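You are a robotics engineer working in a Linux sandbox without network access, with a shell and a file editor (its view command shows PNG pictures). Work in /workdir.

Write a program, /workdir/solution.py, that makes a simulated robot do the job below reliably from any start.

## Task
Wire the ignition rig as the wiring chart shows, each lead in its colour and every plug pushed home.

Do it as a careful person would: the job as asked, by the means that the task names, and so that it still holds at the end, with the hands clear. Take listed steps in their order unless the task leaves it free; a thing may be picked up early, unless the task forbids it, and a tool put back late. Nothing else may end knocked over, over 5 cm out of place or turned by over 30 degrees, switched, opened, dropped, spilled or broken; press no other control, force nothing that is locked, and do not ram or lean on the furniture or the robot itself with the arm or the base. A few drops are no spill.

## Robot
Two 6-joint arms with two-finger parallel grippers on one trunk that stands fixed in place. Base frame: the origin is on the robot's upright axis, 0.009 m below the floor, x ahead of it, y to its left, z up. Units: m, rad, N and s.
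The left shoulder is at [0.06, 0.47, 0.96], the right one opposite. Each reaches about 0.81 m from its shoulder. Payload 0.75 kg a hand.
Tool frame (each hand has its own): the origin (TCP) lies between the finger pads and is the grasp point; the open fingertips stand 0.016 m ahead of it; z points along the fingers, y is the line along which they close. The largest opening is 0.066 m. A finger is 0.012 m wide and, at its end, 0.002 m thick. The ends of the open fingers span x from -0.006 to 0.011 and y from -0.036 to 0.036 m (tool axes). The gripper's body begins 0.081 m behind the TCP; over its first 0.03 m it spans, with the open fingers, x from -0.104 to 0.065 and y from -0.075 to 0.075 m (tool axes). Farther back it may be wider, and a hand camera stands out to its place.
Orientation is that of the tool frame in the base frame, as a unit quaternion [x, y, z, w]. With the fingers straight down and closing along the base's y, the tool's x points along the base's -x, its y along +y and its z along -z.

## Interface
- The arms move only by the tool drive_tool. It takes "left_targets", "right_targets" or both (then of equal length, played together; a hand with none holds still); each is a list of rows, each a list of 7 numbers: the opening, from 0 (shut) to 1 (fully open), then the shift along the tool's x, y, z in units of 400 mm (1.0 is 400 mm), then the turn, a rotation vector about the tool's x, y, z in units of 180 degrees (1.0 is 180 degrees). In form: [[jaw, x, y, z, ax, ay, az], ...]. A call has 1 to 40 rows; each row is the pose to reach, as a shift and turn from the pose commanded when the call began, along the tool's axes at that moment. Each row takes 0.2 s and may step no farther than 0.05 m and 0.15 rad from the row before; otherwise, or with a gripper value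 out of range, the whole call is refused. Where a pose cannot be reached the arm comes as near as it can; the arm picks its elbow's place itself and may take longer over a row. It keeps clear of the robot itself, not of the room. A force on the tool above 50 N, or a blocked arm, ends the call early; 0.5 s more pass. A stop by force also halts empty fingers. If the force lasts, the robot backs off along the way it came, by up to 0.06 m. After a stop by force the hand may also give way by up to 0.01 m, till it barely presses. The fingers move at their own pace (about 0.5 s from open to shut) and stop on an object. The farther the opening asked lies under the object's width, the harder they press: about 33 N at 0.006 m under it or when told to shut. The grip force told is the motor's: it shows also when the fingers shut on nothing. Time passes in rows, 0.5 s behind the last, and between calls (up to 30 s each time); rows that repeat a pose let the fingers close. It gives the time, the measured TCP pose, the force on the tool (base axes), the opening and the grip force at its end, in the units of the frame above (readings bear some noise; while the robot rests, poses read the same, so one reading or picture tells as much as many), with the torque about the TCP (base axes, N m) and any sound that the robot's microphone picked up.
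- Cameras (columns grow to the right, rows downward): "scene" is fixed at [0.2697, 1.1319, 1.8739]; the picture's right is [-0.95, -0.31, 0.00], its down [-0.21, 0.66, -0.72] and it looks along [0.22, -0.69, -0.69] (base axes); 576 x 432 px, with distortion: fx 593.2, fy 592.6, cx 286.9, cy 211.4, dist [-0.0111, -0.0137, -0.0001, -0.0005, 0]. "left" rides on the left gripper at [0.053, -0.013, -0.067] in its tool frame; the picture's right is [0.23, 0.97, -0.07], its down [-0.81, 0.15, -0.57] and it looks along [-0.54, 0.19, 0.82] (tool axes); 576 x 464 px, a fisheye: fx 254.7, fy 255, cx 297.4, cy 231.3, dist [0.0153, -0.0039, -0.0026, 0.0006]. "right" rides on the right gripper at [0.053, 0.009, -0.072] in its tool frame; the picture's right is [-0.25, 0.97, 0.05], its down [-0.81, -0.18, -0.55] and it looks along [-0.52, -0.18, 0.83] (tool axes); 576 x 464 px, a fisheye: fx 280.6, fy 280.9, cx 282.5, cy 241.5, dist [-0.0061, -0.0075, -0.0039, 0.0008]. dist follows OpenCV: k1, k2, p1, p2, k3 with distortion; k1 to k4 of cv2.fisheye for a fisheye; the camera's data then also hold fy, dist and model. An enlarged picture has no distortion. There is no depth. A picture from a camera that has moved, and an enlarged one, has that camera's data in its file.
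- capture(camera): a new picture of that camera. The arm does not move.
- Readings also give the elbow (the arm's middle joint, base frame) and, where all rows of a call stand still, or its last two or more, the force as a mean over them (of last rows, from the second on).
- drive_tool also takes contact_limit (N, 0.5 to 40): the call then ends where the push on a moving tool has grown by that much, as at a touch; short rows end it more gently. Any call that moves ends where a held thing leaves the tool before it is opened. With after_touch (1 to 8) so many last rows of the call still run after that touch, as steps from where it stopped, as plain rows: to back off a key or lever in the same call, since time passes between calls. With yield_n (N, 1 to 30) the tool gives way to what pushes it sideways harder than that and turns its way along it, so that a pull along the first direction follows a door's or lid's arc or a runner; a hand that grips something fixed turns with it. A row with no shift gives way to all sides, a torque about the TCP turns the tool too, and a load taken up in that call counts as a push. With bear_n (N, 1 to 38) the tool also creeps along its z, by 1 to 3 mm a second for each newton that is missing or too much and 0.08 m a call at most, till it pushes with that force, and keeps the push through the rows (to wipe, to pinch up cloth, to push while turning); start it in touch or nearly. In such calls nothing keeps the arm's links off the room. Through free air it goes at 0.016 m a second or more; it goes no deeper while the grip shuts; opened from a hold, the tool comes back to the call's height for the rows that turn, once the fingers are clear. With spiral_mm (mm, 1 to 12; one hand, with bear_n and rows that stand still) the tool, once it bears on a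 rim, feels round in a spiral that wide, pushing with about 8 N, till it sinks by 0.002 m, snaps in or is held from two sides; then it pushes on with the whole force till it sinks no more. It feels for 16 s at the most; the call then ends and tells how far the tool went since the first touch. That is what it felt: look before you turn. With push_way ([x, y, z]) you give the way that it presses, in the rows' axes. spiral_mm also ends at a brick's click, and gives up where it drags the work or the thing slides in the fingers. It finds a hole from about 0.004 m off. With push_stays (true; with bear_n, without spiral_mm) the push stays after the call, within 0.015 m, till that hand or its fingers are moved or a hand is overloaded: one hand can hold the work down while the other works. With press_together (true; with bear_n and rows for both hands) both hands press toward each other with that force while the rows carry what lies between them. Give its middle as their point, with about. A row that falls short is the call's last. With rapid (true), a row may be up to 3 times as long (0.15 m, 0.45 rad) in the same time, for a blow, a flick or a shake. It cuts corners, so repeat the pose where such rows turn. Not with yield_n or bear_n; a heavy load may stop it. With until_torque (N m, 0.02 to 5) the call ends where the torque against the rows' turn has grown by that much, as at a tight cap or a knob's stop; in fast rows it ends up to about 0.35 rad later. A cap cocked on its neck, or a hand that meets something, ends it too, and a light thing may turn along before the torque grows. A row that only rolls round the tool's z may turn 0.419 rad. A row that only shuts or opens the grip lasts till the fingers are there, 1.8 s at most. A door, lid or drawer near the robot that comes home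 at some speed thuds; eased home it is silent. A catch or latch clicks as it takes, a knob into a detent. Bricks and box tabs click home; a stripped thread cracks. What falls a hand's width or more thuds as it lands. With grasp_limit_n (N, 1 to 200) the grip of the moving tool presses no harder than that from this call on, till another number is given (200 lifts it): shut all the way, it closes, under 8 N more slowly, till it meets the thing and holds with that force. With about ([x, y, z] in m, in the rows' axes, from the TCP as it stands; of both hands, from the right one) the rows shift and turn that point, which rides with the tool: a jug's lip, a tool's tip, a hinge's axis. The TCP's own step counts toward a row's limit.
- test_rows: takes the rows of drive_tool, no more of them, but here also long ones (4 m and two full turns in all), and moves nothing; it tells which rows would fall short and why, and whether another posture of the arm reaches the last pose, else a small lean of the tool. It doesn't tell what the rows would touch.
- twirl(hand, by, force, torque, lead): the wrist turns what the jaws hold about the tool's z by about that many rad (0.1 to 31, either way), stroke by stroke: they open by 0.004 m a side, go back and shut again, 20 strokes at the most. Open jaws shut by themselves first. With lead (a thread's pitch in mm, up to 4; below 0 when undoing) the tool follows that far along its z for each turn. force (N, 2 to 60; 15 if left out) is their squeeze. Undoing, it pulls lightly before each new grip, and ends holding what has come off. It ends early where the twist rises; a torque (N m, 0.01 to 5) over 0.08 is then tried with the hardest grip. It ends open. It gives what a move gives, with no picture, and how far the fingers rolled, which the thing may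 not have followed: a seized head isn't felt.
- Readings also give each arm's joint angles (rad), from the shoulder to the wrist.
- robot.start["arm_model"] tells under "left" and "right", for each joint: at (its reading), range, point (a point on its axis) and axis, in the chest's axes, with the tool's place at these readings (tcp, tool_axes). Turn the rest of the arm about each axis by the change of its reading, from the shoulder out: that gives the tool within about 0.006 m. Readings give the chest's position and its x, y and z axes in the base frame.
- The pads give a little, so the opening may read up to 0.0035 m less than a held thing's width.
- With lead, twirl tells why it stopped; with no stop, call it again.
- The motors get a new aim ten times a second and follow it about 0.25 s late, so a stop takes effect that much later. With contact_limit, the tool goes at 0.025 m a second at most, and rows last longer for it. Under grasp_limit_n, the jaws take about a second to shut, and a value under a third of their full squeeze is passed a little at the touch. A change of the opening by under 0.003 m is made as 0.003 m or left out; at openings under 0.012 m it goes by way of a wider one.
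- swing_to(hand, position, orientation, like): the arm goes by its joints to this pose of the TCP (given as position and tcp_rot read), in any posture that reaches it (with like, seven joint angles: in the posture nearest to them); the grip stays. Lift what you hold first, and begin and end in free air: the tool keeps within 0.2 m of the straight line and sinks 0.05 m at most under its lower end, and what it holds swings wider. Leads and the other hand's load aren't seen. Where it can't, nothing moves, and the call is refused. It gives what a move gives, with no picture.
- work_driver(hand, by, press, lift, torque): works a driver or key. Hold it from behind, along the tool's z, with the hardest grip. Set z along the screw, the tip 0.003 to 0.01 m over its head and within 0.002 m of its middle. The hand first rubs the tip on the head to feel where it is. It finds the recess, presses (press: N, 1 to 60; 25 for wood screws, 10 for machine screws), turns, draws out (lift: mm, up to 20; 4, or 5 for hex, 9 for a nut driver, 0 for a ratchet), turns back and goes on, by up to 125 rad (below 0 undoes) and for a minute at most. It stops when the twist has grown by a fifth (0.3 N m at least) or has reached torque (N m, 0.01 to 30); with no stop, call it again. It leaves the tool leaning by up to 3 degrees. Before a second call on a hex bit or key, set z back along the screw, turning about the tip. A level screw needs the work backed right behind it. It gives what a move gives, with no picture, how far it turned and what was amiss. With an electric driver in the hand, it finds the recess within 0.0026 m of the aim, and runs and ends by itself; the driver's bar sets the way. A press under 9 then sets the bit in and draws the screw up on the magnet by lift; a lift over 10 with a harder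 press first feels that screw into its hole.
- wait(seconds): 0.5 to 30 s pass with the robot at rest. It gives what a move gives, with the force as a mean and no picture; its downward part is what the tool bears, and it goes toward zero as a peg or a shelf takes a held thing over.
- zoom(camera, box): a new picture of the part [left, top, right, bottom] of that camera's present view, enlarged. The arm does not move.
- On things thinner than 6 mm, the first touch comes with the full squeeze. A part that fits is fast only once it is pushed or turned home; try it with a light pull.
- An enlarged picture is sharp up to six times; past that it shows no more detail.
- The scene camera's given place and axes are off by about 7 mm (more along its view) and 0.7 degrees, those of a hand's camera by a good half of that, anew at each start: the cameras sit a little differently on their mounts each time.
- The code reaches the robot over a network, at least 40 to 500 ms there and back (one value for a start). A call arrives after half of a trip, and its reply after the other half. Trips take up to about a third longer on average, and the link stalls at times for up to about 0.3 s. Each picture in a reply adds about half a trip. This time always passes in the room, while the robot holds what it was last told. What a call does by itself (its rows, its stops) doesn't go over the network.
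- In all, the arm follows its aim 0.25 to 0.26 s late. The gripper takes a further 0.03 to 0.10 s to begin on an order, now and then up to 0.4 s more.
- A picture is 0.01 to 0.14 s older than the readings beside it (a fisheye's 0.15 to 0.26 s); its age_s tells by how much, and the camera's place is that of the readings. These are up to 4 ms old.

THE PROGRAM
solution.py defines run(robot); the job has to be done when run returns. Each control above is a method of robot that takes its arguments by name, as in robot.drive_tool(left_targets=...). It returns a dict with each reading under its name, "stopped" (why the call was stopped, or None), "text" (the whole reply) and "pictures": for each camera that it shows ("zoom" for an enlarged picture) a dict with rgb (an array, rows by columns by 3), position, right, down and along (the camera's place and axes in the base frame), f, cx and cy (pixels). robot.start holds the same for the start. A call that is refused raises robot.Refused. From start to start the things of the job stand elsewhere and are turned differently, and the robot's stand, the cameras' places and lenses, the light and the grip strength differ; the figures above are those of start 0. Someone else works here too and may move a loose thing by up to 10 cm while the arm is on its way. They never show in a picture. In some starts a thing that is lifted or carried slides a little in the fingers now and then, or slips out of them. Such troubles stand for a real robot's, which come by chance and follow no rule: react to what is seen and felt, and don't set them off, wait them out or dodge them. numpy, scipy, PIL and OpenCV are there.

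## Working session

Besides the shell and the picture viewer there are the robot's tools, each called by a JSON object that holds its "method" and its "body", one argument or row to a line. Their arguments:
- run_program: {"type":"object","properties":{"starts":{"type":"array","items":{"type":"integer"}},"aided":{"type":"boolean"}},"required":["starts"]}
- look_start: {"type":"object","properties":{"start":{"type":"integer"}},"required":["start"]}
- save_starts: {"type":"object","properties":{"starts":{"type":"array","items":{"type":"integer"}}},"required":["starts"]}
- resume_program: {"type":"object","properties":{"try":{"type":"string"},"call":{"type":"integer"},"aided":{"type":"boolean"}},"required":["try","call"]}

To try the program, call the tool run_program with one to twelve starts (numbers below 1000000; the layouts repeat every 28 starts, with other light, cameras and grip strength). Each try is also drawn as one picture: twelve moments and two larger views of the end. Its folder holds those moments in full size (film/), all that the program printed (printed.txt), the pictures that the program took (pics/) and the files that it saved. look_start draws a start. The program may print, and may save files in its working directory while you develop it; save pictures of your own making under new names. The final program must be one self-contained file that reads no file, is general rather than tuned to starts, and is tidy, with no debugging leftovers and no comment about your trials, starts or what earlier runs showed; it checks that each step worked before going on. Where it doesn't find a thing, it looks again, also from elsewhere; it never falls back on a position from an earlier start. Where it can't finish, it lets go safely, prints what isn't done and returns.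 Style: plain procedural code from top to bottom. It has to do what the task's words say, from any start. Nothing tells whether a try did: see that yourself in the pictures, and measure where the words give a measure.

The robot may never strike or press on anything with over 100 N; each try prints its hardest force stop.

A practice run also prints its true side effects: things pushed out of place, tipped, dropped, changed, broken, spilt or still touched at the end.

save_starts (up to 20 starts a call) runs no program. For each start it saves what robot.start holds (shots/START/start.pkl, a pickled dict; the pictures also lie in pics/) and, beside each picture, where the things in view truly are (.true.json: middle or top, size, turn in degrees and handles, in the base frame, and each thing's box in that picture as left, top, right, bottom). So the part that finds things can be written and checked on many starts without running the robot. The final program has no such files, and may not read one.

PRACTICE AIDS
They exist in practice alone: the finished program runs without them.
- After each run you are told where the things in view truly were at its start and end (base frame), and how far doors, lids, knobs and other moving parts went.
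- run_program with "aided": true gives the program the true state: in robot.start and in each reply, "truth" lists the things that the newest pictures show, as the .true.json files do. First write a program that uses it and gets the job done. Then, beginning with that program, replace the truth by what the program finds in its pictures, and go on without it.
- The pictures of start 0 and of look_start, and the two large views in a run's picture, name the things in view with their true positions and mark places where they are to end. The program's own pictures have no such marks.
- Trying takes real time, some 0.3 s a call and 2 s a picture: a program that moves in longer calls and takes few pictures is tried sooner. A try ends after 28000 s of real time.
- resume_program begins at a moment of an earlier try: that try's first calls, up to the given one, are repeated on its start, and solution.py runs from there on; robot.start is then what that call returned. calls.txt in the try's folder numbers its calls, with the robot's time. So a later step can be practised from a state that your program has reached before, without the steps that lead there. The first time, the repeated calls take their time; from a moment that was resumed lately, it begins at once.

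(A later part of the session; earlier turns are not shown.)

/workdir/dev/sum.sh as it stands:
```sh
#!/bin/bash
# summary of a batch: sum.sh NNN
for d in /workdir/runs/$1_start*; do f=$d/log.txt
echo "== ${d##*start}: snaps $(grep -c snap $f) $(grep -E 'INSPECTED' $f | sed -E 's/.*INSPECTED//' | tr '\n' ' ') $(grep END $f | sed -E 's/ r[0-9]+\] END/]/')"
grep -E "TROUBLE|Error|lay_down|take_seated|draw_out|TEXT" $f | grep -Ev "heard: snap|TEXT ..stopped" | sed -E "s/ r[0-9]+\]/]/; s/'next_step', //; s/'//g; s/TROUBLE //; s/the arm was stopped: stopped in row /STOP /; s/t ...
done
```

```bash
cd /workdir && ls && wc -l src/* solution.py && cat dev/dbg.py
```

```text
__pycache__
dev
pics
runs
shots
solution.py
src
start0
v
   116 src/10_head.py
   220 src/20_arm.py
   105 src/30_pictures.py
   202 src/40_rig.py
   276 src/50_plugs.py
   370 src/55_room.py
    84 src/60_setup.py
   415 src/70_handling.py
   223 src/80_plugging.py
    60 src/85_plan.py
   207 src/90_main.py
  2372 solution.py
  4650 total

# ---- practice-only logging
import pickle as _pk, time as _tm, traceback as _tb
np.set_printoptions(precision=4,suppress=True,linewidth=200)
_T0=_tm.time();_N=[0,0.0,None]
def log(*a):
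    with open('log.txt','a') as f: print('[%d %.0fs r%.0f]'%(_N[0],_N[1],_tm.time()-_T0),*a,file=f)
def _rec(kind,**k):
    with open('log.pkl','ab') as f: _pk.dump(dict(kind=kind,n=_N[0],t=_N[1],**k),f)
class _Proxy:
    def __init__(s,r): s._r=r;s.start=r.start;s.Refused=r.Refused
    def __getattr__(s,name):
        def f(**k):
            if _tm.time()-_T0>6000: raise RuntimeError('Error: real-time cap')
            r=getattr(s._r,name)(**k);_N[0]+=1;_N[1]=r.get('time_s',_N[1]);_N[2]=r.get('truth',_N[2])
            if 'time_s' in r:
                _rec('call',name=name,reply={a:b for a,b in r.items() if a not in('pictures','text')})
                extra=[l for l in r['text'].split('\n') if not l.startswith(('time_s','left_','right_','chest','stops so','left j','right j'))]
                if extra: log('TEXT',extra)
            return r
        return f
def _state():
    import copy
    return copy.deepcopy(({k:v for k,v in job.items() if k not in('robot','sightings')},{h:{k:(v if k!='lens' else {a:(b if a!='rgb' else np.zeros(b.shape[:2]+(0,))) for a,b in v.items()}) for k,v in arms[h].items()} for h in arms}))
_look=look
def look(hand,target,spread):
    import sys
    v=_look(hand,target,spread);fr=sys._getframe(1);who=[]
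    while fr and fr.f_code.co_name!='run':
        if not fr.f_code.co_name.startswith('_'): who.append(fr.f_code.co_name)
        fr=fr.f_back
    v['n']=_N[0]
    _rec('view',who=who,target=target,spread=spread,state=_state(),truth=_N[2],view={k:(x if k!='rgb' else cv2.imencode('.png',x)[1]) for k,x in v.items() if k in('rgb','f','centre','pose','hand','q','n','opening')})
    return v
_send=send
def send(commands,**o):
    r=_send(commands,**o);_rec('send',arms={h:{k:np.copy(arms[h][k]) for k in('q','command','going','trim','force','opening')} for h in commands});return r
_run=run
def run(robot):
    try: _run(_Proxy(robot))
    except Exception: log("\n".join(l for l in _tb.format_exc().split("\n") if not l.startswith("    ") and ", in _w" not in l))
    finally: log('END real %.0f cpu %.0f'%(_tm.time()-_T0,_tm.process_time()));_rec('end',state=_state(),truth=_N[2])
def mark(name): _rec('mark',name=name,state=_state(),truth=_N[2]);log('MARK',name)
def resume_from(robot,run,name):
    with open('/workdir/runs/%s/log.pkl'%run,'rb') as f:
        while True:
            r=_pk.load(f)
            if r['kind']=='mark' and (r['name']==name or r['n']==name): break
    j,a=r['state'];job.clear();job.update(j,robot=robot,sightings=[]);arms.clear();arms.update(a);_N[0]=r['n'];_N[1]=r['t']
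def _trace(name,after=None,before=None):
    f=globals().get(name)
    if f is None: return
    def _w(*a,**k):
        if before: before(*a,**k)
        r=f(*a,**k)
        if after: after(r,*a,**k)
        return r
    globals()[name]=_w
_SHOTS=[0]
def shot(who,cams=('scene',)):
    _SHOTS[0]+=1
    for c in cams if _SHOTS[0]<60 else ():
        if c=='scene':
            p=job['robot'].start['pictures']['scene'];d=on_rig([-.12,0,.17])-p['position'];u=np.array([d@p['right'],d@p['down']])/(d@p['along'])*p['f']+[p['cx'],p['cy']]
            p=job['robot'].zoom(camera=c,box=[int(v) for v in(*np.maximum(u-120,0),*np.minimum(u+120,[576,432]))])['pictures']['zoom']
        else: p=job['robot'].capture(camera=c)['pictures'][c]
        _rec('shot',who=[who],view=dict(hand=c,rgb=cv2.imencode('.png',p['rgb'])[1]))
_trace('relax',before=lambda h:(log('RELAX',h,_f(arms[h]['force'])),shot('relax',('scene',h))))
_trace('push_home',lambda r,*a:shot('pushed'))
def note(t): job['setbacks']+=1;shot('trouble');log('TROUBLE',t,[f.name for f in _tb.extract_tb(t.__traceback__) if f.name[0]!='_'][1:])
def _mm(v): return ' '.join('%.1f'%x for x in np.ravel(v)*1000)
def _f(v): return ' '.join('%.1f'%x for x in np.ravel(v))
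for _n in('find_plug','pick_up','hold_up','take_hanging','let_hang','bring_both','plug_in','push_home','hand_over','wire','lay_down','take_seated','draw_out','inspect','recover'):
    _trace(_n,before=lambda *a,_n=_n,**k:mark(_n+' '+' '.join(x for x in a if isinstance(x,str))))
def _held(r,h,*a):
    H=arms[h]['holds']['pose'];log(' hold',h,_FIT.pop() if _FIT else '',_mm(H[:3,3]),'phi %.1f'%np.degrees(np.arctan2(H[0,2],H[2,2])),arms[h]['holds']['kind'],'open',_mm(arms[h]['opening']),'bite',_mm(bite_of(H)),'proud/shallow',_mm(hold_of(h)))
_FIT=[]
_trace('best_fit',lambda r,*a:_FIT.__setitem__(slice(None),['%.2f'%r[1]]))
_trace('check_hold',_held,lambda h,*a:_FIT.clear())
_trace('in_other_hand',lambda r,h,p,reach:log('  other',_FIT,r and _mm(gap(held_pose(OTHER[h]),r['pose']))))
_trace('steer',lambda r,h,s,t,m,z,*a,**k:log('  steer',_mm(z),'->',_mm(r),'F',_f(arms[h]['force'])))
_trace('bear',lambda r,h,s,t,m,z,*a,**k:log('  bear',z,'->',_mm(r),'F',_f(arms[h]['force']),'tilt',_f(np.degrees(held_pose(h)[:2,2]))))
_MK=[]
_trace('locate',lambda r,*a:_MK.__setitem__(slice(None),r))
_trace('mouth_by_sight',lambda r,h,s,o:log('  mouth',_mm(r-on_rig(SOCKETS[s])),len(_MK),s in _MK))
_trace('plug_in',before=lambda *a:log('  twist %.0f'%np.degrees(job['twist'])))
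_trace('see_hanging',lambda r,h:log('  hangs off',job['colour'],_mm(job['hangs off']),'tail',lead_ends({})[0]))
_trace('plan_wiring',lambda r:log('PLAN',' | '.join('%s %s:%s %.0f, %s:%s %.0f'%(c,a['hand'][0],a['socket'],np.degrees(a['angle']),b['hand'][0],b['socket'],np.degrees(b['angle'])) for c,a,b in r)))
_trace('at_rest',lambda r,*a:log('  rest',*((r['pose'][:3,3],r['pose'][:3,2].round(2)) if r else ('None',))))
_trace('plugs_on_bench',lambda r,*a:log('  seen',[(p['colour'],p['kind'],round(float(p['fit']),2)) for p in r]))

_trace('state_of',lambda r,h,c,s:log('  stands',h,s,r,_FIT))
_trace('inspect',lambda r:log('INSPECTED',len(job['plugged']),job['loose']))
_trace('follow_rig',lambda r,h:log('  rig',job['rig']))
```

{"method": "run_program", "body": {
  "starts": [142,143,144,147,149,162,166,145,151,152,154,156]
}}

```text
start 142: the program ran to its end; ended at 2147 s after 957 calls; force stops 0; side effects: none; picture: runs/025_start142/film.png
truly, at the start (base frame, m): red plug lead middle [0.731, 0.345, 0.749]; short black plug middle [0.683, 0.251, 0.753], turned 137.0 degrees; long black plug middle [0.725, 0.23, 0.755], turned 90.0 degrees; red plug lead middle [0.539, 0.299, 0.749]; short black plug middle [0.577, 0.198, 0.753], turned 122.0 degrees; long black plug middle [0.618, 0.219, 0.755], turned 77.0 degrees; red plug lead middle [0.434, -0.461, 0.749]; short black plug middle [0.417, -0.355, 0.753], turned 60.0 degrees; long black plug middle [0.469, -0.352, 0.755], turned 128.0 degrees; red plug lead middle [0.614, -0.462, 0.749]; short black plug middle [0.556, -0.361, 0.753], turned 167.0 degrees; long black plug middle [0.641, -0.351, 0.755], turned -47.0 degrees; blue coil lead middle [0.348, -0.085, 0.749]; short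 black plug middle [0.338, 0.059, 0.753], turned 95.0 degrees; short black plug middle [0.338, -0.23, 0.753], turned 64.0 degrees; yellow wire middle [0.415, 0.291, 0.748]
truly, at the end (base frame, m): red plug lead middle [0.51, -0.075, 0.946]; short black plug middle [0.427, -0.071, 0.886], turned -18.0 degrees; long black plug middle [0.607, -0.035, 0.854], turned 32.0 degrees; red plug lead middle [0.533, -0.002, 0.958]; short black plug middle [0.471, -0.079, 0.886], turned -44.0 degrees; long black plug middle [0.623, 0.052, 0.854], turned 120.0 degrees; red plug lead middle [0.535, -0.133, 0.973]; short black plug middle [0.463, -0.122, 0.886], turned 65.0 degrees; long black plug middle [0.591, -0.121, 0.854], turned 146.0 degrees; red plug lead middle [0.502, -0.166, 0.941]; short black plug middle [0.42, -0.114, 0.886], turned 74.0 degrees; long black plug middle [0.576, -0.208, 0.853], turned -57.0 degrees; blue coil lead middle [0.467, -0.04, 0.971]; short black plug middle [0.478, 0.017, 0.896], turned -57.0 degrees; short black plug middle [0.445, -0.097, 0.892], turned -121.0 degrees; yellow wire middle [0.432, 0.09, 0.902]

start 143: the program ran to its end; ended at 1684 s after 818 calls; force stops 0; side effects: none; picture: runs/025_start143/film.png
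truly, at the start (base frame, m): red plug lead middle [0.53, 0.529, 0.736]; short black plug middle [0.512, 0.417, 0.74], turned 78.0 degrees; long black plug middle [0.586, 0.427, 0.742], turned 143.0 degrees; red plug lead middle [0.37, 0.495, 0.737]; short black plug middle [0.41, 0.4, 0.74], turned -24.0 degrees; long black plug middle [0.459, 0.415, 0.742], turned 60.0 degrees; red plug lead middle [0.56, -0.298, 0.736]; short black plug middle [0.487, -0.219, 0.74], turned 92.0 degrees; long black plug middle [0.528, -0.187, 0.742], turned 169.0 degrees; red plug lead middle [0.705, -0.267, 0.736]; short black plug middle [0.65, -0.174, 0.74], turned 79.0 degrees; long black plug middle [0.698, -0.152, 0.742], turned 156.0 degrees; blue coil lead middle [0.299, 0.204, 0.736]; short black plug middle [0.26, 0.343, 0.74], turned -151.0 degrees; short black plug middle [0.325, 0.062, 0.74], turned -172.0 degrees; yellow wire middle [0.308, 0.442, 0.734]
truly, at the end (base frame, m): red plug lead middle [0.504, 0.114, 0.954]; short black plug middle [0.418, 0.073, 0.879], turned 117.0 degrees; long black plug middle [0.584, 0.171, 0.845], turned 116.0 degrees; red plug lead middle [0.537, 0.157, 0.892]; short black plug middle [0.464, 0.08, 0.88], turned 111.0 degrees; long black plug middle [0.57, 0.262, 0.845], turned -170.0 degrees; red plug lead middle [0.521, 0.088, 0.954]; short black plug middle [0.471, 0.034, 0.879], turned 125.0 degrees; long black plug middle [0.598, 0.079, 0.847], turned 136.0 degrees; red plug lead middle [0.526, -0.009, 0.959]; short black plug middle [0.425, 0.027, 0.879], turned 3.0 degrees; long black plug middle [0.612, -0.012, 0.846], turned -119.0 degrees; blue coil lead middle [0.443, 0.117, 0.965]; short black plug middle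 [0.438, 0.178, 0.89], turned -73.0 degrees; short black plug middle [0.444, 0.054, 0.886], turned 115.0 degrees; yellow wire middle [0.391, 0.24, 0.93]

start 144: the program ran to its end; ended at 2181 s after 931 calls; force stops 0; side effects: none; picture: runs/025_start144/film.png
truly, at the start (base frame, m): red plug lead middle [0.64, 0.495, 0.737]; short black plug middle [0.567, 0.404, 0.74], turned 45.0 degrees; long black plug middle [0.659, 0.377, 0.743], turned 72.0 degrees; red plug lead middle [0.413, 0.507, 0.737]; short black plug middle [0.452, 0.408, 0.74], turned 150.0 degrees; long black plug middle [0.503, 0.432, 0.743], turned 84.0 degrees; red plug lead middle [0.369, -0.267, 0.737]; short black plug middle [0.418, -0.168, 0.74], turned 70.0 degrees; long black plug middle [0.461, -0.204, 0.743], turned 133.0 degrees; red plug lead middle [0.653, -0.254, 0.737]; short black plug middle [0.652, -0.147, 0.74], turned 51.0 degrees; long black plug middle [0.705, -0.152, 0.743], turned 120.0 degrees; blue coil lead middle [0.283, 0.134, 0.737]; short black plug middle [0.281, 0.279, 0.74], turned -5.0 degrees; short black plug middle [0.273, -0.011, 0.74], turned 129.0 degrees; yellow wire middle [0.334, 0.459, 0.735]
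truly, at the end (base frame, m): red plug lead middle [0.501, 0.103, 0.945]; short black plug middle [0.407, 0.088, 0.874], turned 93.0 degrees; long black plug middle [0.576, 0.163, 0.842], turned 161.0 degrees; red plug lead middle [0.531, 0.157, 0.889]; short black plug middle [0.451, 0.09, 0.875], turned 112.0 degrees; long black plug middle [0.572, 0.252, 0.842], turned -164.0 degrees; red plug lead middle [0.528, 0.04, 0.958]; short black plug middle [0.453, 0.046, 0.874], turned 45.0 degrees; long black plug middle [0.579, 0.075, 0.842], turned 167.0 degrees; red plug lead middle [0.486, -0.007, 0.933]; short black plug middle [0.409, 0.044, 0.874], turned -17.0 degrees; long black plug middle [0.583, -0.014, 0.842], turned 15.0 degrees; blue coil lead middle [0.44, 0.127, 0.959]; short black plug middle [0.438, 0.186, 0.885], turned -82.0 degrees; short black plug middle [0.43, 0.067, 0.88], turned 139.0 degrees; yellow wire middle [0.399, 0.219, 0.862]

start 147: the program ran to its end; ended at 2049 s after 969 calls; force stops 0; side effects: none; picture: runs/025_start147/film.png
truly, at the start (base frame, m): red plug lead middle [0.65, 0.286, 0.744]; short black plug middle [0.613, 0.187, 0.747], turned 72.0 degrees; long black plug middle [0.663, 0.174, 0.749], turned 64.0 degrees; red plug lead middle [0.641, 0.27, 0.75]; short black plug middle [0.537, 0.246, 0.747], turned -153.0 degrees; long black plug middle [0.557, 0.195, 0.749], turned -150.0 degrees; red plug lead middle [0.352, -0.392, 0.745]; short black plug middle [0.389, -0.285, 0.747], turned 159.0 degrees; long black plug middle [0.466, -0.352, 0.749], turned 107.0 degrees; red plug lead middle [0.6, -0.445, 0.744]; short black plug middle [0.495, -0.419, 0.747], turned -174.0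 degrees; long black plug middle [0.535, -0.345, 0.749], turned 75.0 degrees; blue coil lead middle [0.322, -0.1, 0.744]; short black plug middle [0.346, 0.029, 0.747], turned -4.0 degrees; short black plug middle [0.281, -0.219, 0.747], turned -154.0 degrees; yellow wire middle [0.491, 0.339, 0.742]
truly, at the end (base frame, m): red plug lead middle [0.543, -0.05, 0.945]; short black plug middle [0.453, -0.093, 0.869], turned 63.0 degrees; long black plug middle [0.599, 0.021, 0.839], turned -165.0 degrees; red plug lead middle [0.494, -0.087, 0.945]; short black plug middle [0.413, -0.083, 0.869], turned -60.0 degrees; long black plug middle [0.58, -0.058, 0.839], turned 62.0 degrees; red plug lead middle [0.5, -0.158, 0.952]; short black plug middle [0.444, -0.132, 0.869], turned -36.0 degrees; long black plug middle [0.562, -0.137, 0.839], turned 173.0 degrees; red plug lead middle [0.491, -0.144, 0.932]; short black plug middle [0.404, -0.123, 0.869], turned 138.0 degrees; long black plug middle [0.543, -0.216, 0.839], turned -12.0 degrees; blue coil lead middle [0.443, -0.061, 0.944]; short black plug middle [0.464, -0.005, 0.879], turned 137.0 degrees; short black plug middle [0.428, -0.108, 0.875], turned -58.0 degrees; yellow wire middle [0.465, 0.051, 0.925]

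start 149: the program ran to its end; ended at 2191 s after 961 calls; force stops 0; side effects: none; picture: runs/025_start149/film.png
truly, at the start (base frame, m): red plug lead middle [0.484, 0.388, 0.744]; short black plug middle [0.47, 0.285, 0.748], turned -102.0 degrees; long black plug middle [0.523, 0.281, 0.748], turned 64.0 degrees; red plug lead middle [0.442, 0.357, 0.745]; short black plug middle [0.391, 0.265, 0.746], turned -15.0 degrees; long black plug middle [0.43, 0.248, 0.748], turned 60.0 degrees; red plug lead middle [0.465, -0.407, 0.743]; short black plug middle [0.433, -0.307, 0.746], turned 111.0 degrees; long black plug middle [0.489, -0.295, 0.748], turned 82.0 degrees; red plug lead middle [0.726, -0.314, 0.743]; short black plug middle [0.689, -0.218, 0.746], turned 66.0 degrees; long black plug middle [0.73, -0.202, 0.748], turned 98.0 degrees; blue coil lead middle [0.281, -0.024, 0.743]; short black plug middle [0.295, 0.118, 0.746], turned 167.0 degrees; short black plug middle [0.267, -0.167, 0.746], turned 178.0 degrees; yellow wire middle [0.294, 0.281, 0.742]
truly, at the end (base frame, m): red plug lead middle [0.458, 0.018, 0.938]; short black plug middle [0.406, -0.045, 0.868], turned 10.0 degrees; long black plug middle [0.545, 0.046, 0.837], turned 97.0 degrees; red plug lead middle [0.477, 0.049, 0.946]; short black plug middle [0.445, -0.037, 0.867], turned 15.0 degrees; long black plug middle [0.529, 0.124, 0.838], turned 98.0 degrees; red plug lead middle [0.513, -0.061, 0.954]; short black plug middle [0.452, -0.076, 0.867], turned 30.0 degrees; long black plug middle [0.561, -0.032, 0.837], turned 152.0 degrees; red plug lead middle [0.497, -0.115, 0.948]; short black plug middle [0.414, -0.084, 0.867], turned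 24.0 degrees; long black plug middle [0.576, -0.11, 0.837], turned 143.0 degrees; blue coil lead middle [0.426, -0.007, 0.95]; short black plug middle [0.419, 0.047, 0.876], turned -2.0 degrees; short black plug middle [0.429, -0.06, 0.873], turned -172.0 degrees; yellow wire middle [0.421, 0.112, 0.911]

start 162: the program ran to its end; ended at 4861 s after 1665 calls; force stops 0; side effects: none; picture: runs/025_start162/film.png
truly, at the start (base frame, m): red plug lead middle [0.515, 0.563, 0.745]; short black plug middle [0.504, 0.442, 0.748], turned 46.0 degrees; long black plug middle [0.618, 0.492, 0.751], turned -169.0 degrees; red plug lead middle [0.412, 0.524, 0.745]; short black plug middle [0.383, 0.423, 0.748], turned 146.0 degrees; long black plug middle [0.415, 0.409, 0.751], turned 27.0 degrees; red plug lead middle [0.573, -0.249, 0.748]; short black plug middle [0.476, -0.203, 0.749], turned 50.0 degrees; long black plug middle [0.508, -0.151, 0.752], turned 19.0 degrees; red plug lead middle [0.61, -0.219, 0.745]; short black plug middle [0.56, -0.123, 0.748], turned 107.0 degrees; long black plug middle [0.609, -0.103, 0.751], turned 149.0 degrees; blue coil lead middle [0.26, 0.135, 0.745]; short black plug middle [0.257, 0.28, 0.748], turned 160.0 degrees; short black plug middle [0.265, -0.009, 0.748], turned -165.0 degrees; yellow wire middle [0.281, 0.484, 0.743]
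truly, at the end (base frame, m): red plug lead middle [0.689, 0.485, 0.845]; short black plug middle [0.62, 0.484, 0.76], turned -171.0 degrees; long black plug middle [0.652, 0.395, 0.765], turned -172.0 degrees; red plug lead middle [0.47, 0.208, 0.911]; short black plug middle [0.43, 0.111, 0.887], turned 122.0 degrees; long black plug middle [0.521, 0.299, 0.853], turned 130.0 degrees; red plug lead middle [0.483, 0.106, 0.964]; short black plug middle [0.441, 0.066, 0.888], turned -146.0 degrees; long black plug middle [0.563, 0.12, 0.853], turned 124.0 degrees; red plug lead middle [0.497, 0.045, 0.949]; short black plug middle [0.396, 0.055, 0.887], turned 122.0 degrees; long black plug middle [0.584, 0.031, 0.853], turned 4.0 degrees; blue coil lead middle [0.409, 0.145, 0.973]; short black plug middle [0.398, 0.205, 0.898], turned -75.0 degrees; short black plug middle [0.413, 0.083, 0.893], turned -159.0 degrees; yellow wire middle [0.381, 0.259, 0.885]

start 166: the program ran to its end; ended at 1928 s after 903 calls; force stops 0; side effects: none; picture: runs/025_start166/film.png
truly, at the start (base frame, m): red plug lead middle [0.637, 0.234, 0.751]; short black plug middle [0.636, 0.127, 0.754], turned 141.0 degrees; long black plug middle [0.699, 0.136, 0.757], turned 81.0 degrees; red plug lead middle [0.541, 0.228, 0.751]; short black plug middle [0.511, 0.122, 0.754], turned 57.0 degrees; long black plug middle [0.599, 0.123, 0.757], turned 148.0 degrees; red plug lead middle [0.498, -0.507, 0.751]; short black plug middle [0.399, -0.445, 0.754], turned 180.0 degrees; long black plug middle [0.525, -0.38, 0.757], turned 125.0 degrees; red plug lead middle [0.582, -0.564, 0.751]; short black plug middle [0.548, -0.463, 0.754], turned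 134.0 degrees; long black plug middle [0.599, -0.452, 0.757], turned 134.0 degrees; blue coil lead middle [0.348, -0.031, 0.751]; short black plug middle [0.378, 0.11, 0.754], turned 7.0 degrees; short black plug middle [0.324, -0.174, 0.754], turned 146.0 degrees; yellow wire middle [0.366, 0.165, 0.75]
truly, at the end (base frame, m): red plug lead middle [0.53, -0.155, 0.948]; short black plug middle [0.455, -0.163, 0.883], turned -161.0 degrees; long black plug middle [0.625, -0.118, 0.851], turned 16.0 degrees; red plug lead middle [0.598, -0.137, 0.927]; short black plug middle [0.497, -0.168, 0.882], turned -49.0 degrees; long black plug middle [0.636, -0.034, 0.851], turned -61.0 degrees; red plug lead middle [0.557, -0.227, 0.966]; short black plug middle [0.492, -0.21, 0.882], turned 26.0 degrees; long black plug middle [0.615, -0.202, 0.852], turned 118.0 degrees; red plug lead middle [0.522, -0.269, 0.955]; short black plug middle [0.45, -0.205, 0.882], turned 49.0 degrees; long black plug middle [0.605, -0.286, 0.851], turned 79.0 degrees; blue coil lead middle [0.494, -0.136, 0.965]; short black plug middle [0.499, -0.076, 0.892], turned -5.0 degrees; short black plug middle [0.473, -0.187, 0.889], turned -179.0 degrees; yellow wire middle [0.531, -0.034, 0.901]
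Another way out is tried: the right arm fell short.
Another way out is tried: the right arm fell short.
Another way out is tried: the right arm fell short.

start 145: the program ran to its end; ended at 1981 s after 768 calls; force stops 0; side effects: none; picture: runs/025_start145/film.png
truly, at the start (base frame, m): red plug lead middle [0.584, 0.267, 0.745]; short black plug middle [0.561, 0.169, 0.749], turned 117.0 degrees; long black plug middle [0.658, 0.175, 0.752], turned 113.0 degrees; red plug lead middle [0.571, 0.282, 0.751]; short black plug middle [0.466, 0.256, 0.749], turned -141.0 degrees; long black plug middle [0.484, 0.21, 0.752], turned -152.0 degrees; red plug lead middle [0.326, -0.407, 0.747]; short black plug middle [0.329, -0.301, 0.749], turned -2.0 degrees; long black plug middle [0.375, -0.304, 0.752], turned -102.0 degrees; red plug lead middle [0.385, -0.418, 0.748]; short black plug middle [0.451, -0.336, 0.749], turned -49.0 degrees; long black plug middle [0.481, -0.359, 0.752], turned -62.0 degrees; blue coil lead middle [0.284, 0.046, 0.746]; short black plug middle [0.309, 0.18, 0.749], turned -150.0 degrees; short black plug middle [0.26, -0.089, 0.749], turned -6.0 degrees; yellow wire middle [0.419, 0.343, 0.744]
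truly, at the end (base frame, m): red plug lead middle [0.503, -0.003, 0.949]; short black plug middle [0.405, -0.052, 0.883], turned -14.0 degrees; long black plug middle [0.561, 0.075, 0.85], turned -168.0 degrees; red plug lead middle [0.454, -0.035, 0.965]; short black plug middle [0.361, -0.043, 0.883], turned -16.0 degrees; long black plug middle [0.543, -0.011, 0.851], turned -139.0 degrees; red plug lead middle [0.421, -0.145, 0.895]; short black plug middle [0.352, -0.086, 0.883], turned 70.0 degrees; long black plug middle [0.506, -0.184, 0.85], turned 56.0 degrees; red plug lead middle [0.464, -0.051, 0.915]; short black plug middle [0.396, -0.095, 0.883], turned 105.0 degrees; long black plug middle [0.525, -0.098, 0.85], turned 39.0 degrees; blue coil lead middle [0.4, -0.008, 0.967]; short black plug middle [0.415, 0.044, 0.893], turned -100.0 degrees; short black plug middle [0.378, -0.069, 0.889], turned -151.0 degrees; yellow wire middle [0.405, 0.111, 0.937]

start 151: the program ran to its end; ended at 1935 s after 1012 calls; force stops 1, the hardest at 80 N; side effects: none; picture: runs/025_start151/film.png
truly, at the start (base frame, m): red plug lead middle [0.501, 0.287, 0.749]; short black plug middle [0.446, 0.182, 0.752], turned 45.0 degrees; long black plug middle [0.563, 0.181, 0.755], turned 80.0 degrees; red plug lead middle [0.273, 0.243, 0.751]; short black plug middle [0.355, 0.173, 0.753], turned 40.0 degrees; long black plug middle [0.382, 0.212, 0.755], turned 62.0 degrees; red plug lead middle [0.436, -0.451, 0.749]; short black plug middle [0.406, -0.331, 0.752], turned 143.0 degrees; long black plug middle [0.547, -0.384, 0.755], turned 23.0 degrees; red plug lead middle [0.668, -0.397, 0.749]; short black plug middle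 [0.598, -0.311, 0.752], turned 137.0 degrees; long black plug middle [0.665, -0.282, 0.755], turned 73.0 degrees; blue coil lead middle [0.26, -0.111, 0.749]; short black plug middle [0.196, 0.015, 0.752], turned 3.0 degrees; short black plug middle [0.336, -0.234, 0.752], turned -133.0 degrees; yellow wire middle [0.233, 0.203, 0.748]
truly, at the end (base frame, m): red plug lead middle [0.443, -0.059, 0.956]; short black plug middle [0.375, -0.115, 0.882], turned 38.0 degrees; long black plug middle [0.526, -0.021, 0.85], turned 112.0 degrees; red plug lead middle [0.454, -0.017, 0.96]; short black plug middle [0.417, -0.108, 0.882], turned -5.0 degrees; long black plug middle [0.511, 0.063, 0.85], turned 97.0 degrees; red plug lead middle [0.494, -0.137, 0.968]; short black plug middle [0.424, -0.15, 0.882], turned 92.0 degrees; long black plug middle [0.541, -0.105, 0.85], turned 136.0 degrees; red plug lead middle [0.457, -0.207, 0.898]; short black plug middle [0.382, -0.157, 0.882], turned 23.0 degrees; long black plug middle [0.556, -0.19, 0.85], turned 121.0 degrees; blue coil lead middle [0.401, -0.074, 0.966]; short black plug middle [0.391, -0.018, 0.892], turned -18.0 degrees; short black plug middle [0.399, -0.133, 0.888], turned -106.0 degrees; yellow wire middle [0.355, 0.039, 0.937]

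start 152: the program ran to its end; ended at 2292 s after 922 calls; force stops 0; side effects: none; picture: runs/025_start152/film.png
truly, at the start (base frame, m): red plug lead middle [0.54, 0.368, 0.738]; short black plug middle [0.531, 0.26, 0.741], turned 130.0 degrees; long black plug middle [0.584, 0.261, 0.744], turned 52.0 degrees; red plug lead middle [0.378, 0.388, 0.738]; short black plug middle [0.379, 0.278, 0.741], turned 98.0 degrees; long black plug middle [0.431, 0.286, 0.744], turned 52.0 degrees; red plug lead middle [0.564, -0.378, 0.742]; short black plug middle [0.508, -0.285, 0.742], turned 18.0 degrees; long black plug middle [0.551, -0.263, 0.745], turned -16.0 degrees; red plug lead middle [0.625, -0.376, 0.744]; short black plug middle [0.616, -0.272, 0.743], turned -174.0 degrees; long black plug middle [0.709, -0.289, 0.744], turned 50.0 degrees; blue coil lead middle [0.361, -0.049, 0.738]; short black plug middle [0.32, 0.092, 0.741], turned 88.0 degrees; short black plug middle [0.39, -0.192, 0.741], turned 130.0 degrees; yellow wire middle [0.237, 0.219, 0.734]
truly, at the end (base frame, m): red plug lead middle [0.509, 0.009, 0.952]; short black plug middle [0.436, -0.052, 0.882], turned -96.0 degrees; long black plug middle [0.605, 0.037, 0.847], turned 126.0 degrees; red plug lead middle [0.523, 0.05, 0.954]; short black plug middle [0.481, -0.047, 0.88], turned -63.0 degrees; long black plug middle [0.596, 0.129, 0.847], turned 104.0 degrees; red plug lead middle [0.556, -0.078, 0.967]; short black plug middle [0.486, -0.093, 0.88], turned 66.0 degrees; long black plug middle [0.615, -0.054, 0.847], turned 116.0 degrees; red plug lead middle [0.527, -0.105, 0.921]; short black plug middle [0.44, -0.098, 0.881], turned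 84.0 degrees; long black plug middle [0.624, -0.146, 0.848], turned 27.0 degrees; blue coil lead middle [0.465, -0.011, 0.966]; short black plug middle [0.461, 0.051, 0.891], turned -10.0 degrees; short black plug middle [0.461, -0.073, 0.887], turned -145.0 degrees; yellow wire middle [0.472, 0.088, 0.881]

start 154: the program ran to its end; ended at 2012 s after 782 calls; force stops 0; side effects: none; picture: runs/025_start154/film.png
truly, at the start (base frame, m): red plug lead middle [0.494, 0.42, 0.757]; short black plug middle [0.448, 0.322, 0.758], turned -36.0 degrees; long black plug middle [0.505, 0.305, 0.76], turned -8.0 degrees; red plug lead middle [0.448, 0.353, 0.754]; short black plug middle [0.389, 0.263, 0.757], turned 106.0 degrees; long black plug middle [0.436, 0.239, 0.76], turned 50.0 degrees; red plug lead middle [0.512, -0.435, 0.755]; short black plug middle [0.482, -0.332, 0.758], turned -155.0 degrees; long black plug middle [0.533, -0.323, 0.76], turned 177.0 degrees; red plug lead middle [0.655, -0.389, 0.754]; short black plug middle [0.619, -0.288, 0.757], turned 71.0 degrees; long black plug middle [0.67, -0.276, 0.76], turned 138.0 degrees; blue coil lead middle [0.327, -0.051, 0.754]; short black plug middle [0.279, 0.084, 0.758], turned -152.0 degrees; short black plug middle [0.332, -0.192, 0.758], turned -38.0 degrees; yellow wire middle [0.29, 0.289, 0.753]
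truly, at the end (base frame, m): red plug lead middle [0.483, 0.051, 0.968]; short black plug middle [0.438, -0.039, 0.89], turned 45.0 degrees; long black plug middle [0.54, 0.132, 0.859], turned 83.0 degrees; red plug lead middle [0.462, 0.017, 0.965]; short black plug middle [0.394, -0.046, 0.89], turned -102.0 degrees; long black plug middle [0.553, 0.045, 0.858], turned 104.0 degrees; red plug lead middle [0.511, -0.075, 0.976]; short black plug middle [0.444, -0.083, 0.89], turned 12.0 degrees; long black plug middle [0.565, -0.041, 0.858], turned 129.0 degrees; red plug lead middle [0.487, -0.128, 0.968]; short black plug middle [0.401, -0.089, 0.89], turned -15.0 degrees; long black plug middle [0.577, -0.128, 0.858], turned 120.0 degrees; blue coil lead middle [0.418, -0.005, 0.974]; short black plug middle [0.415, 0.053, 0.9], turned -42.0 degrees; short black plug middle [0.419, -0.065, 0.896], turned -153.0 degrees; yellow wire middle [0.381, 0.113, 0.944]

start 156: the program ran to its end; ended at 1938 s after 915 calls; force stops 0; side effects: none; picture: runs/025_start156/film.png
truly, at the start (base frame, m): red plug lead middle [0.497, 0.438, 0.745]; short black plug middle [0.405, 0.354, 0.748], turned -7.0 degrees; long black plug middle [0.554, 0.322, 0.751], turned 164.0 degrees; red plug lead middle [0.31, 0.467, 0.745]; short black plug middle [0.265, 0.363, 0.748], turned 45.0 degrees; long black plug middle [0.358, 0.359, 0.751], turned 143.0 degrees; red plug lead middle [0.417, -0.315, 0.745]; short black plug middle [0.326, -0.236, 0.748], turned -161.0 degrees; long black plug middle [0.452, -0.195, 0.751], turned -2.0 degrees; red plug lead middle [0.604, -0.287, 0.745]; short black plug middle [0.538, -0.188, 0.748],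 turned 168.0 degrees; long black plug middle [0.66, -0.179, 0.751], turned 28.0 degrees; blue coil lead middle [0.232, -0.077, 0.746]; short black plug middle [0.237, 0.065, 0.749], turned -96.0 degrees; short black plug middle [0.26, -0.216, 0.749], turned -65.0 degrees; yellow wire middle [0.35, 0.369, 0.744]
truly, at the end (base frame, m): red plug lead middle [0.417, 0.12, 0.951]; short black plug middle [0.369, 0.039, 0.874], turned 45.0 degrees; long black plug middle [0.479, 0.191, 0.844], turned 91.0 degrees; red plug lead middle [0.401, 0.088, 0.949]; short black plug middle [0.328, 0.036, 0.873], turned -29.0 degrees; long black plug middle [0.483, 0.108, 0.844], turned 83.0 degrees; red plug lead middle [0.424, -0.006, 0.938]; short black plug middle [0.33, -0.005, 0.873], turned 137.0 degrees; long black plug middle [0.492, -0.056, 0.843], turned 33.0 degrees; red plug lead middle [0.417, 0.04, 0.948]; short black plug middle [0.371, -0.003, 0.873], turned 136.0 degrees; long black plug middle [0.488, 0.026, 0.843], turned 27.0 degrees; blue coil lead middle [0.364, 0.077, 0.955]; short black plug middle [0.354, 0.127, 0.884], turned 95.0 degrees; short black plug middle [0.349, 0.017, 0.879], turned -118.0 degrees; yellow wire middle [0.32, 0.196, 0.925]
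```

```bash
cd /workdir && dev/sum.sh 025
```

```text
== 142: snaps 14  14 set()  [957 2147s] real 3496 cpu 255
[254 572s] MARK lay_down left
[342 776s] the left hand does not see the plug that it is to take [take_hanging, take]
[444 998s] a plug is no longer where it was seen [pick_up]
[661 1523s] the right hand does not see the plug that it is to take [hand_over, take]
[674 1566s] a pose is out of the right arms reach [hand_over, take, move_to]
== 143: snaps 14  14 set()  [818 1684s] real 2690 cpu 173
[377 796s] MARK lay_down right
== 144: snaps 14  14 set()  [931 2180s] real 3626 cpu 201
[483 1218s] the plug does not go home in the cylinder 2 [plug_in, seat]
[488 1228s] MARK draw_out left cylinder 2
== 145: snaps 14  14 set()  [768 1981s] real 2846 cpu 160
== 147: snaps 14  14 set()  [969 2049s] real 3414 cpu 241
[194 464s] a pose is out of the left arms reach [pick_up, move_to]
[217 513s] a pose is out of the left arms reach [pick_up, move_to]
[333 740s] the plug does not go home in the coil tower [plug_in, seat]
[338 746s] MARK draw_out left coil tower
[339 750s] TEXT [heard: pop]
[692 1499s] the hole of the near right tower was not found [plug_in, find_hole]
== 149: snaps 14  14 set()  [961 2190s] real 3453 cpu 265
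[475 1138s] MARK lay_down right
[743 1776s] the hole of the coil plus was not found [plug_in, find_hole]
== 151: snaps 14  14 set()  [1012 1935s] real 3300 cpu 197
[273 547s] the arm was stopped in row 1 (right hand):  80 N  [pick_up, close_on, set_jaw, send, send]
[288 584s] TEXT ["left hand out of reach, approached as far as the arm can: row 8 (row 8: the arm would meet the robots body; short by 0.008 m and 0.0
[809 1645s] the hole of the points was not found [plug_in, find_hole]
[867 1702s] the hole of the points was not found [plug_in, find_hole]
== 152: snaps 14  14 set()  [922 2292s] real 3387 cpu 181
== 154: snaps 14  14 set()  [782 2011s] real 2998 cpu 206
== 156: snaps 14  14 set()  [915 1938s] real 3182 cpu 280
[341 784s] there is no room to take the hanging plug [take_hanging, best_of]
[419 937s] a plug is no longer where it was seen [pick_up]
[446 987s] no clear way was found for the arms [hand_over, travel, follow]
== 162: snaps 12  12 set()  [1665 4861s] real 6000 cpu 1206
[495 1160s] MARK lay_down left
[527 1256s] a plug is no longer where it was seen [pick_up]
[548 1310s] TEXT [heard: thud, thud]
[562 1356s] a plug is no longer where it was seen [pick_up]
[602 1492s] a plug is no longer where it was seen [pick_up]
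[681 1785s] no red lead was found [find_plug]
[716 1894s] a plug is no longer where it was seen [pick_up]
[753 2012s] a plug is no longer where it was seen [pick_up]
[796 2152s] a plug is no longer where it was seen [pick_up]
[885 2486s] no red lead was found [find_plug]
[956 2715s] a plug is no longer where it was seen [pick_up]
[1044 3021s] no red lead was found [find_plug]
== 166: snaps 14  14 set()  [903 1928s] real 2970 cpu 178
[64 174s] MARK lay_down left
[290 629s] MARK lay_down left
[291 629s] there is no room to hold a lead up [lay_down, hold_up, travel_to_best, best_of]
[296 637s] MARK lay_down left
[297 637s] there is no room to hold a lead up [lay_down, hold_up, travel_to_best, best_of]
[302 646s] MARK lay_down left
[303 646s] there is no room to hold a lead up [lay_down, hold_up, travel_to_best, best_of]
[308 654s] MARK lay_down left
[309 654s] there is no room to hold a lead up [lay_down, hold_up, travel_to_best, best_of]
[314 663s] MARK lay_down left
[315 663s] there is no room to hold a lead up [lay_down, hold_up, travel_to_best, best_of]
[315 663s] MARK lay_down left
```

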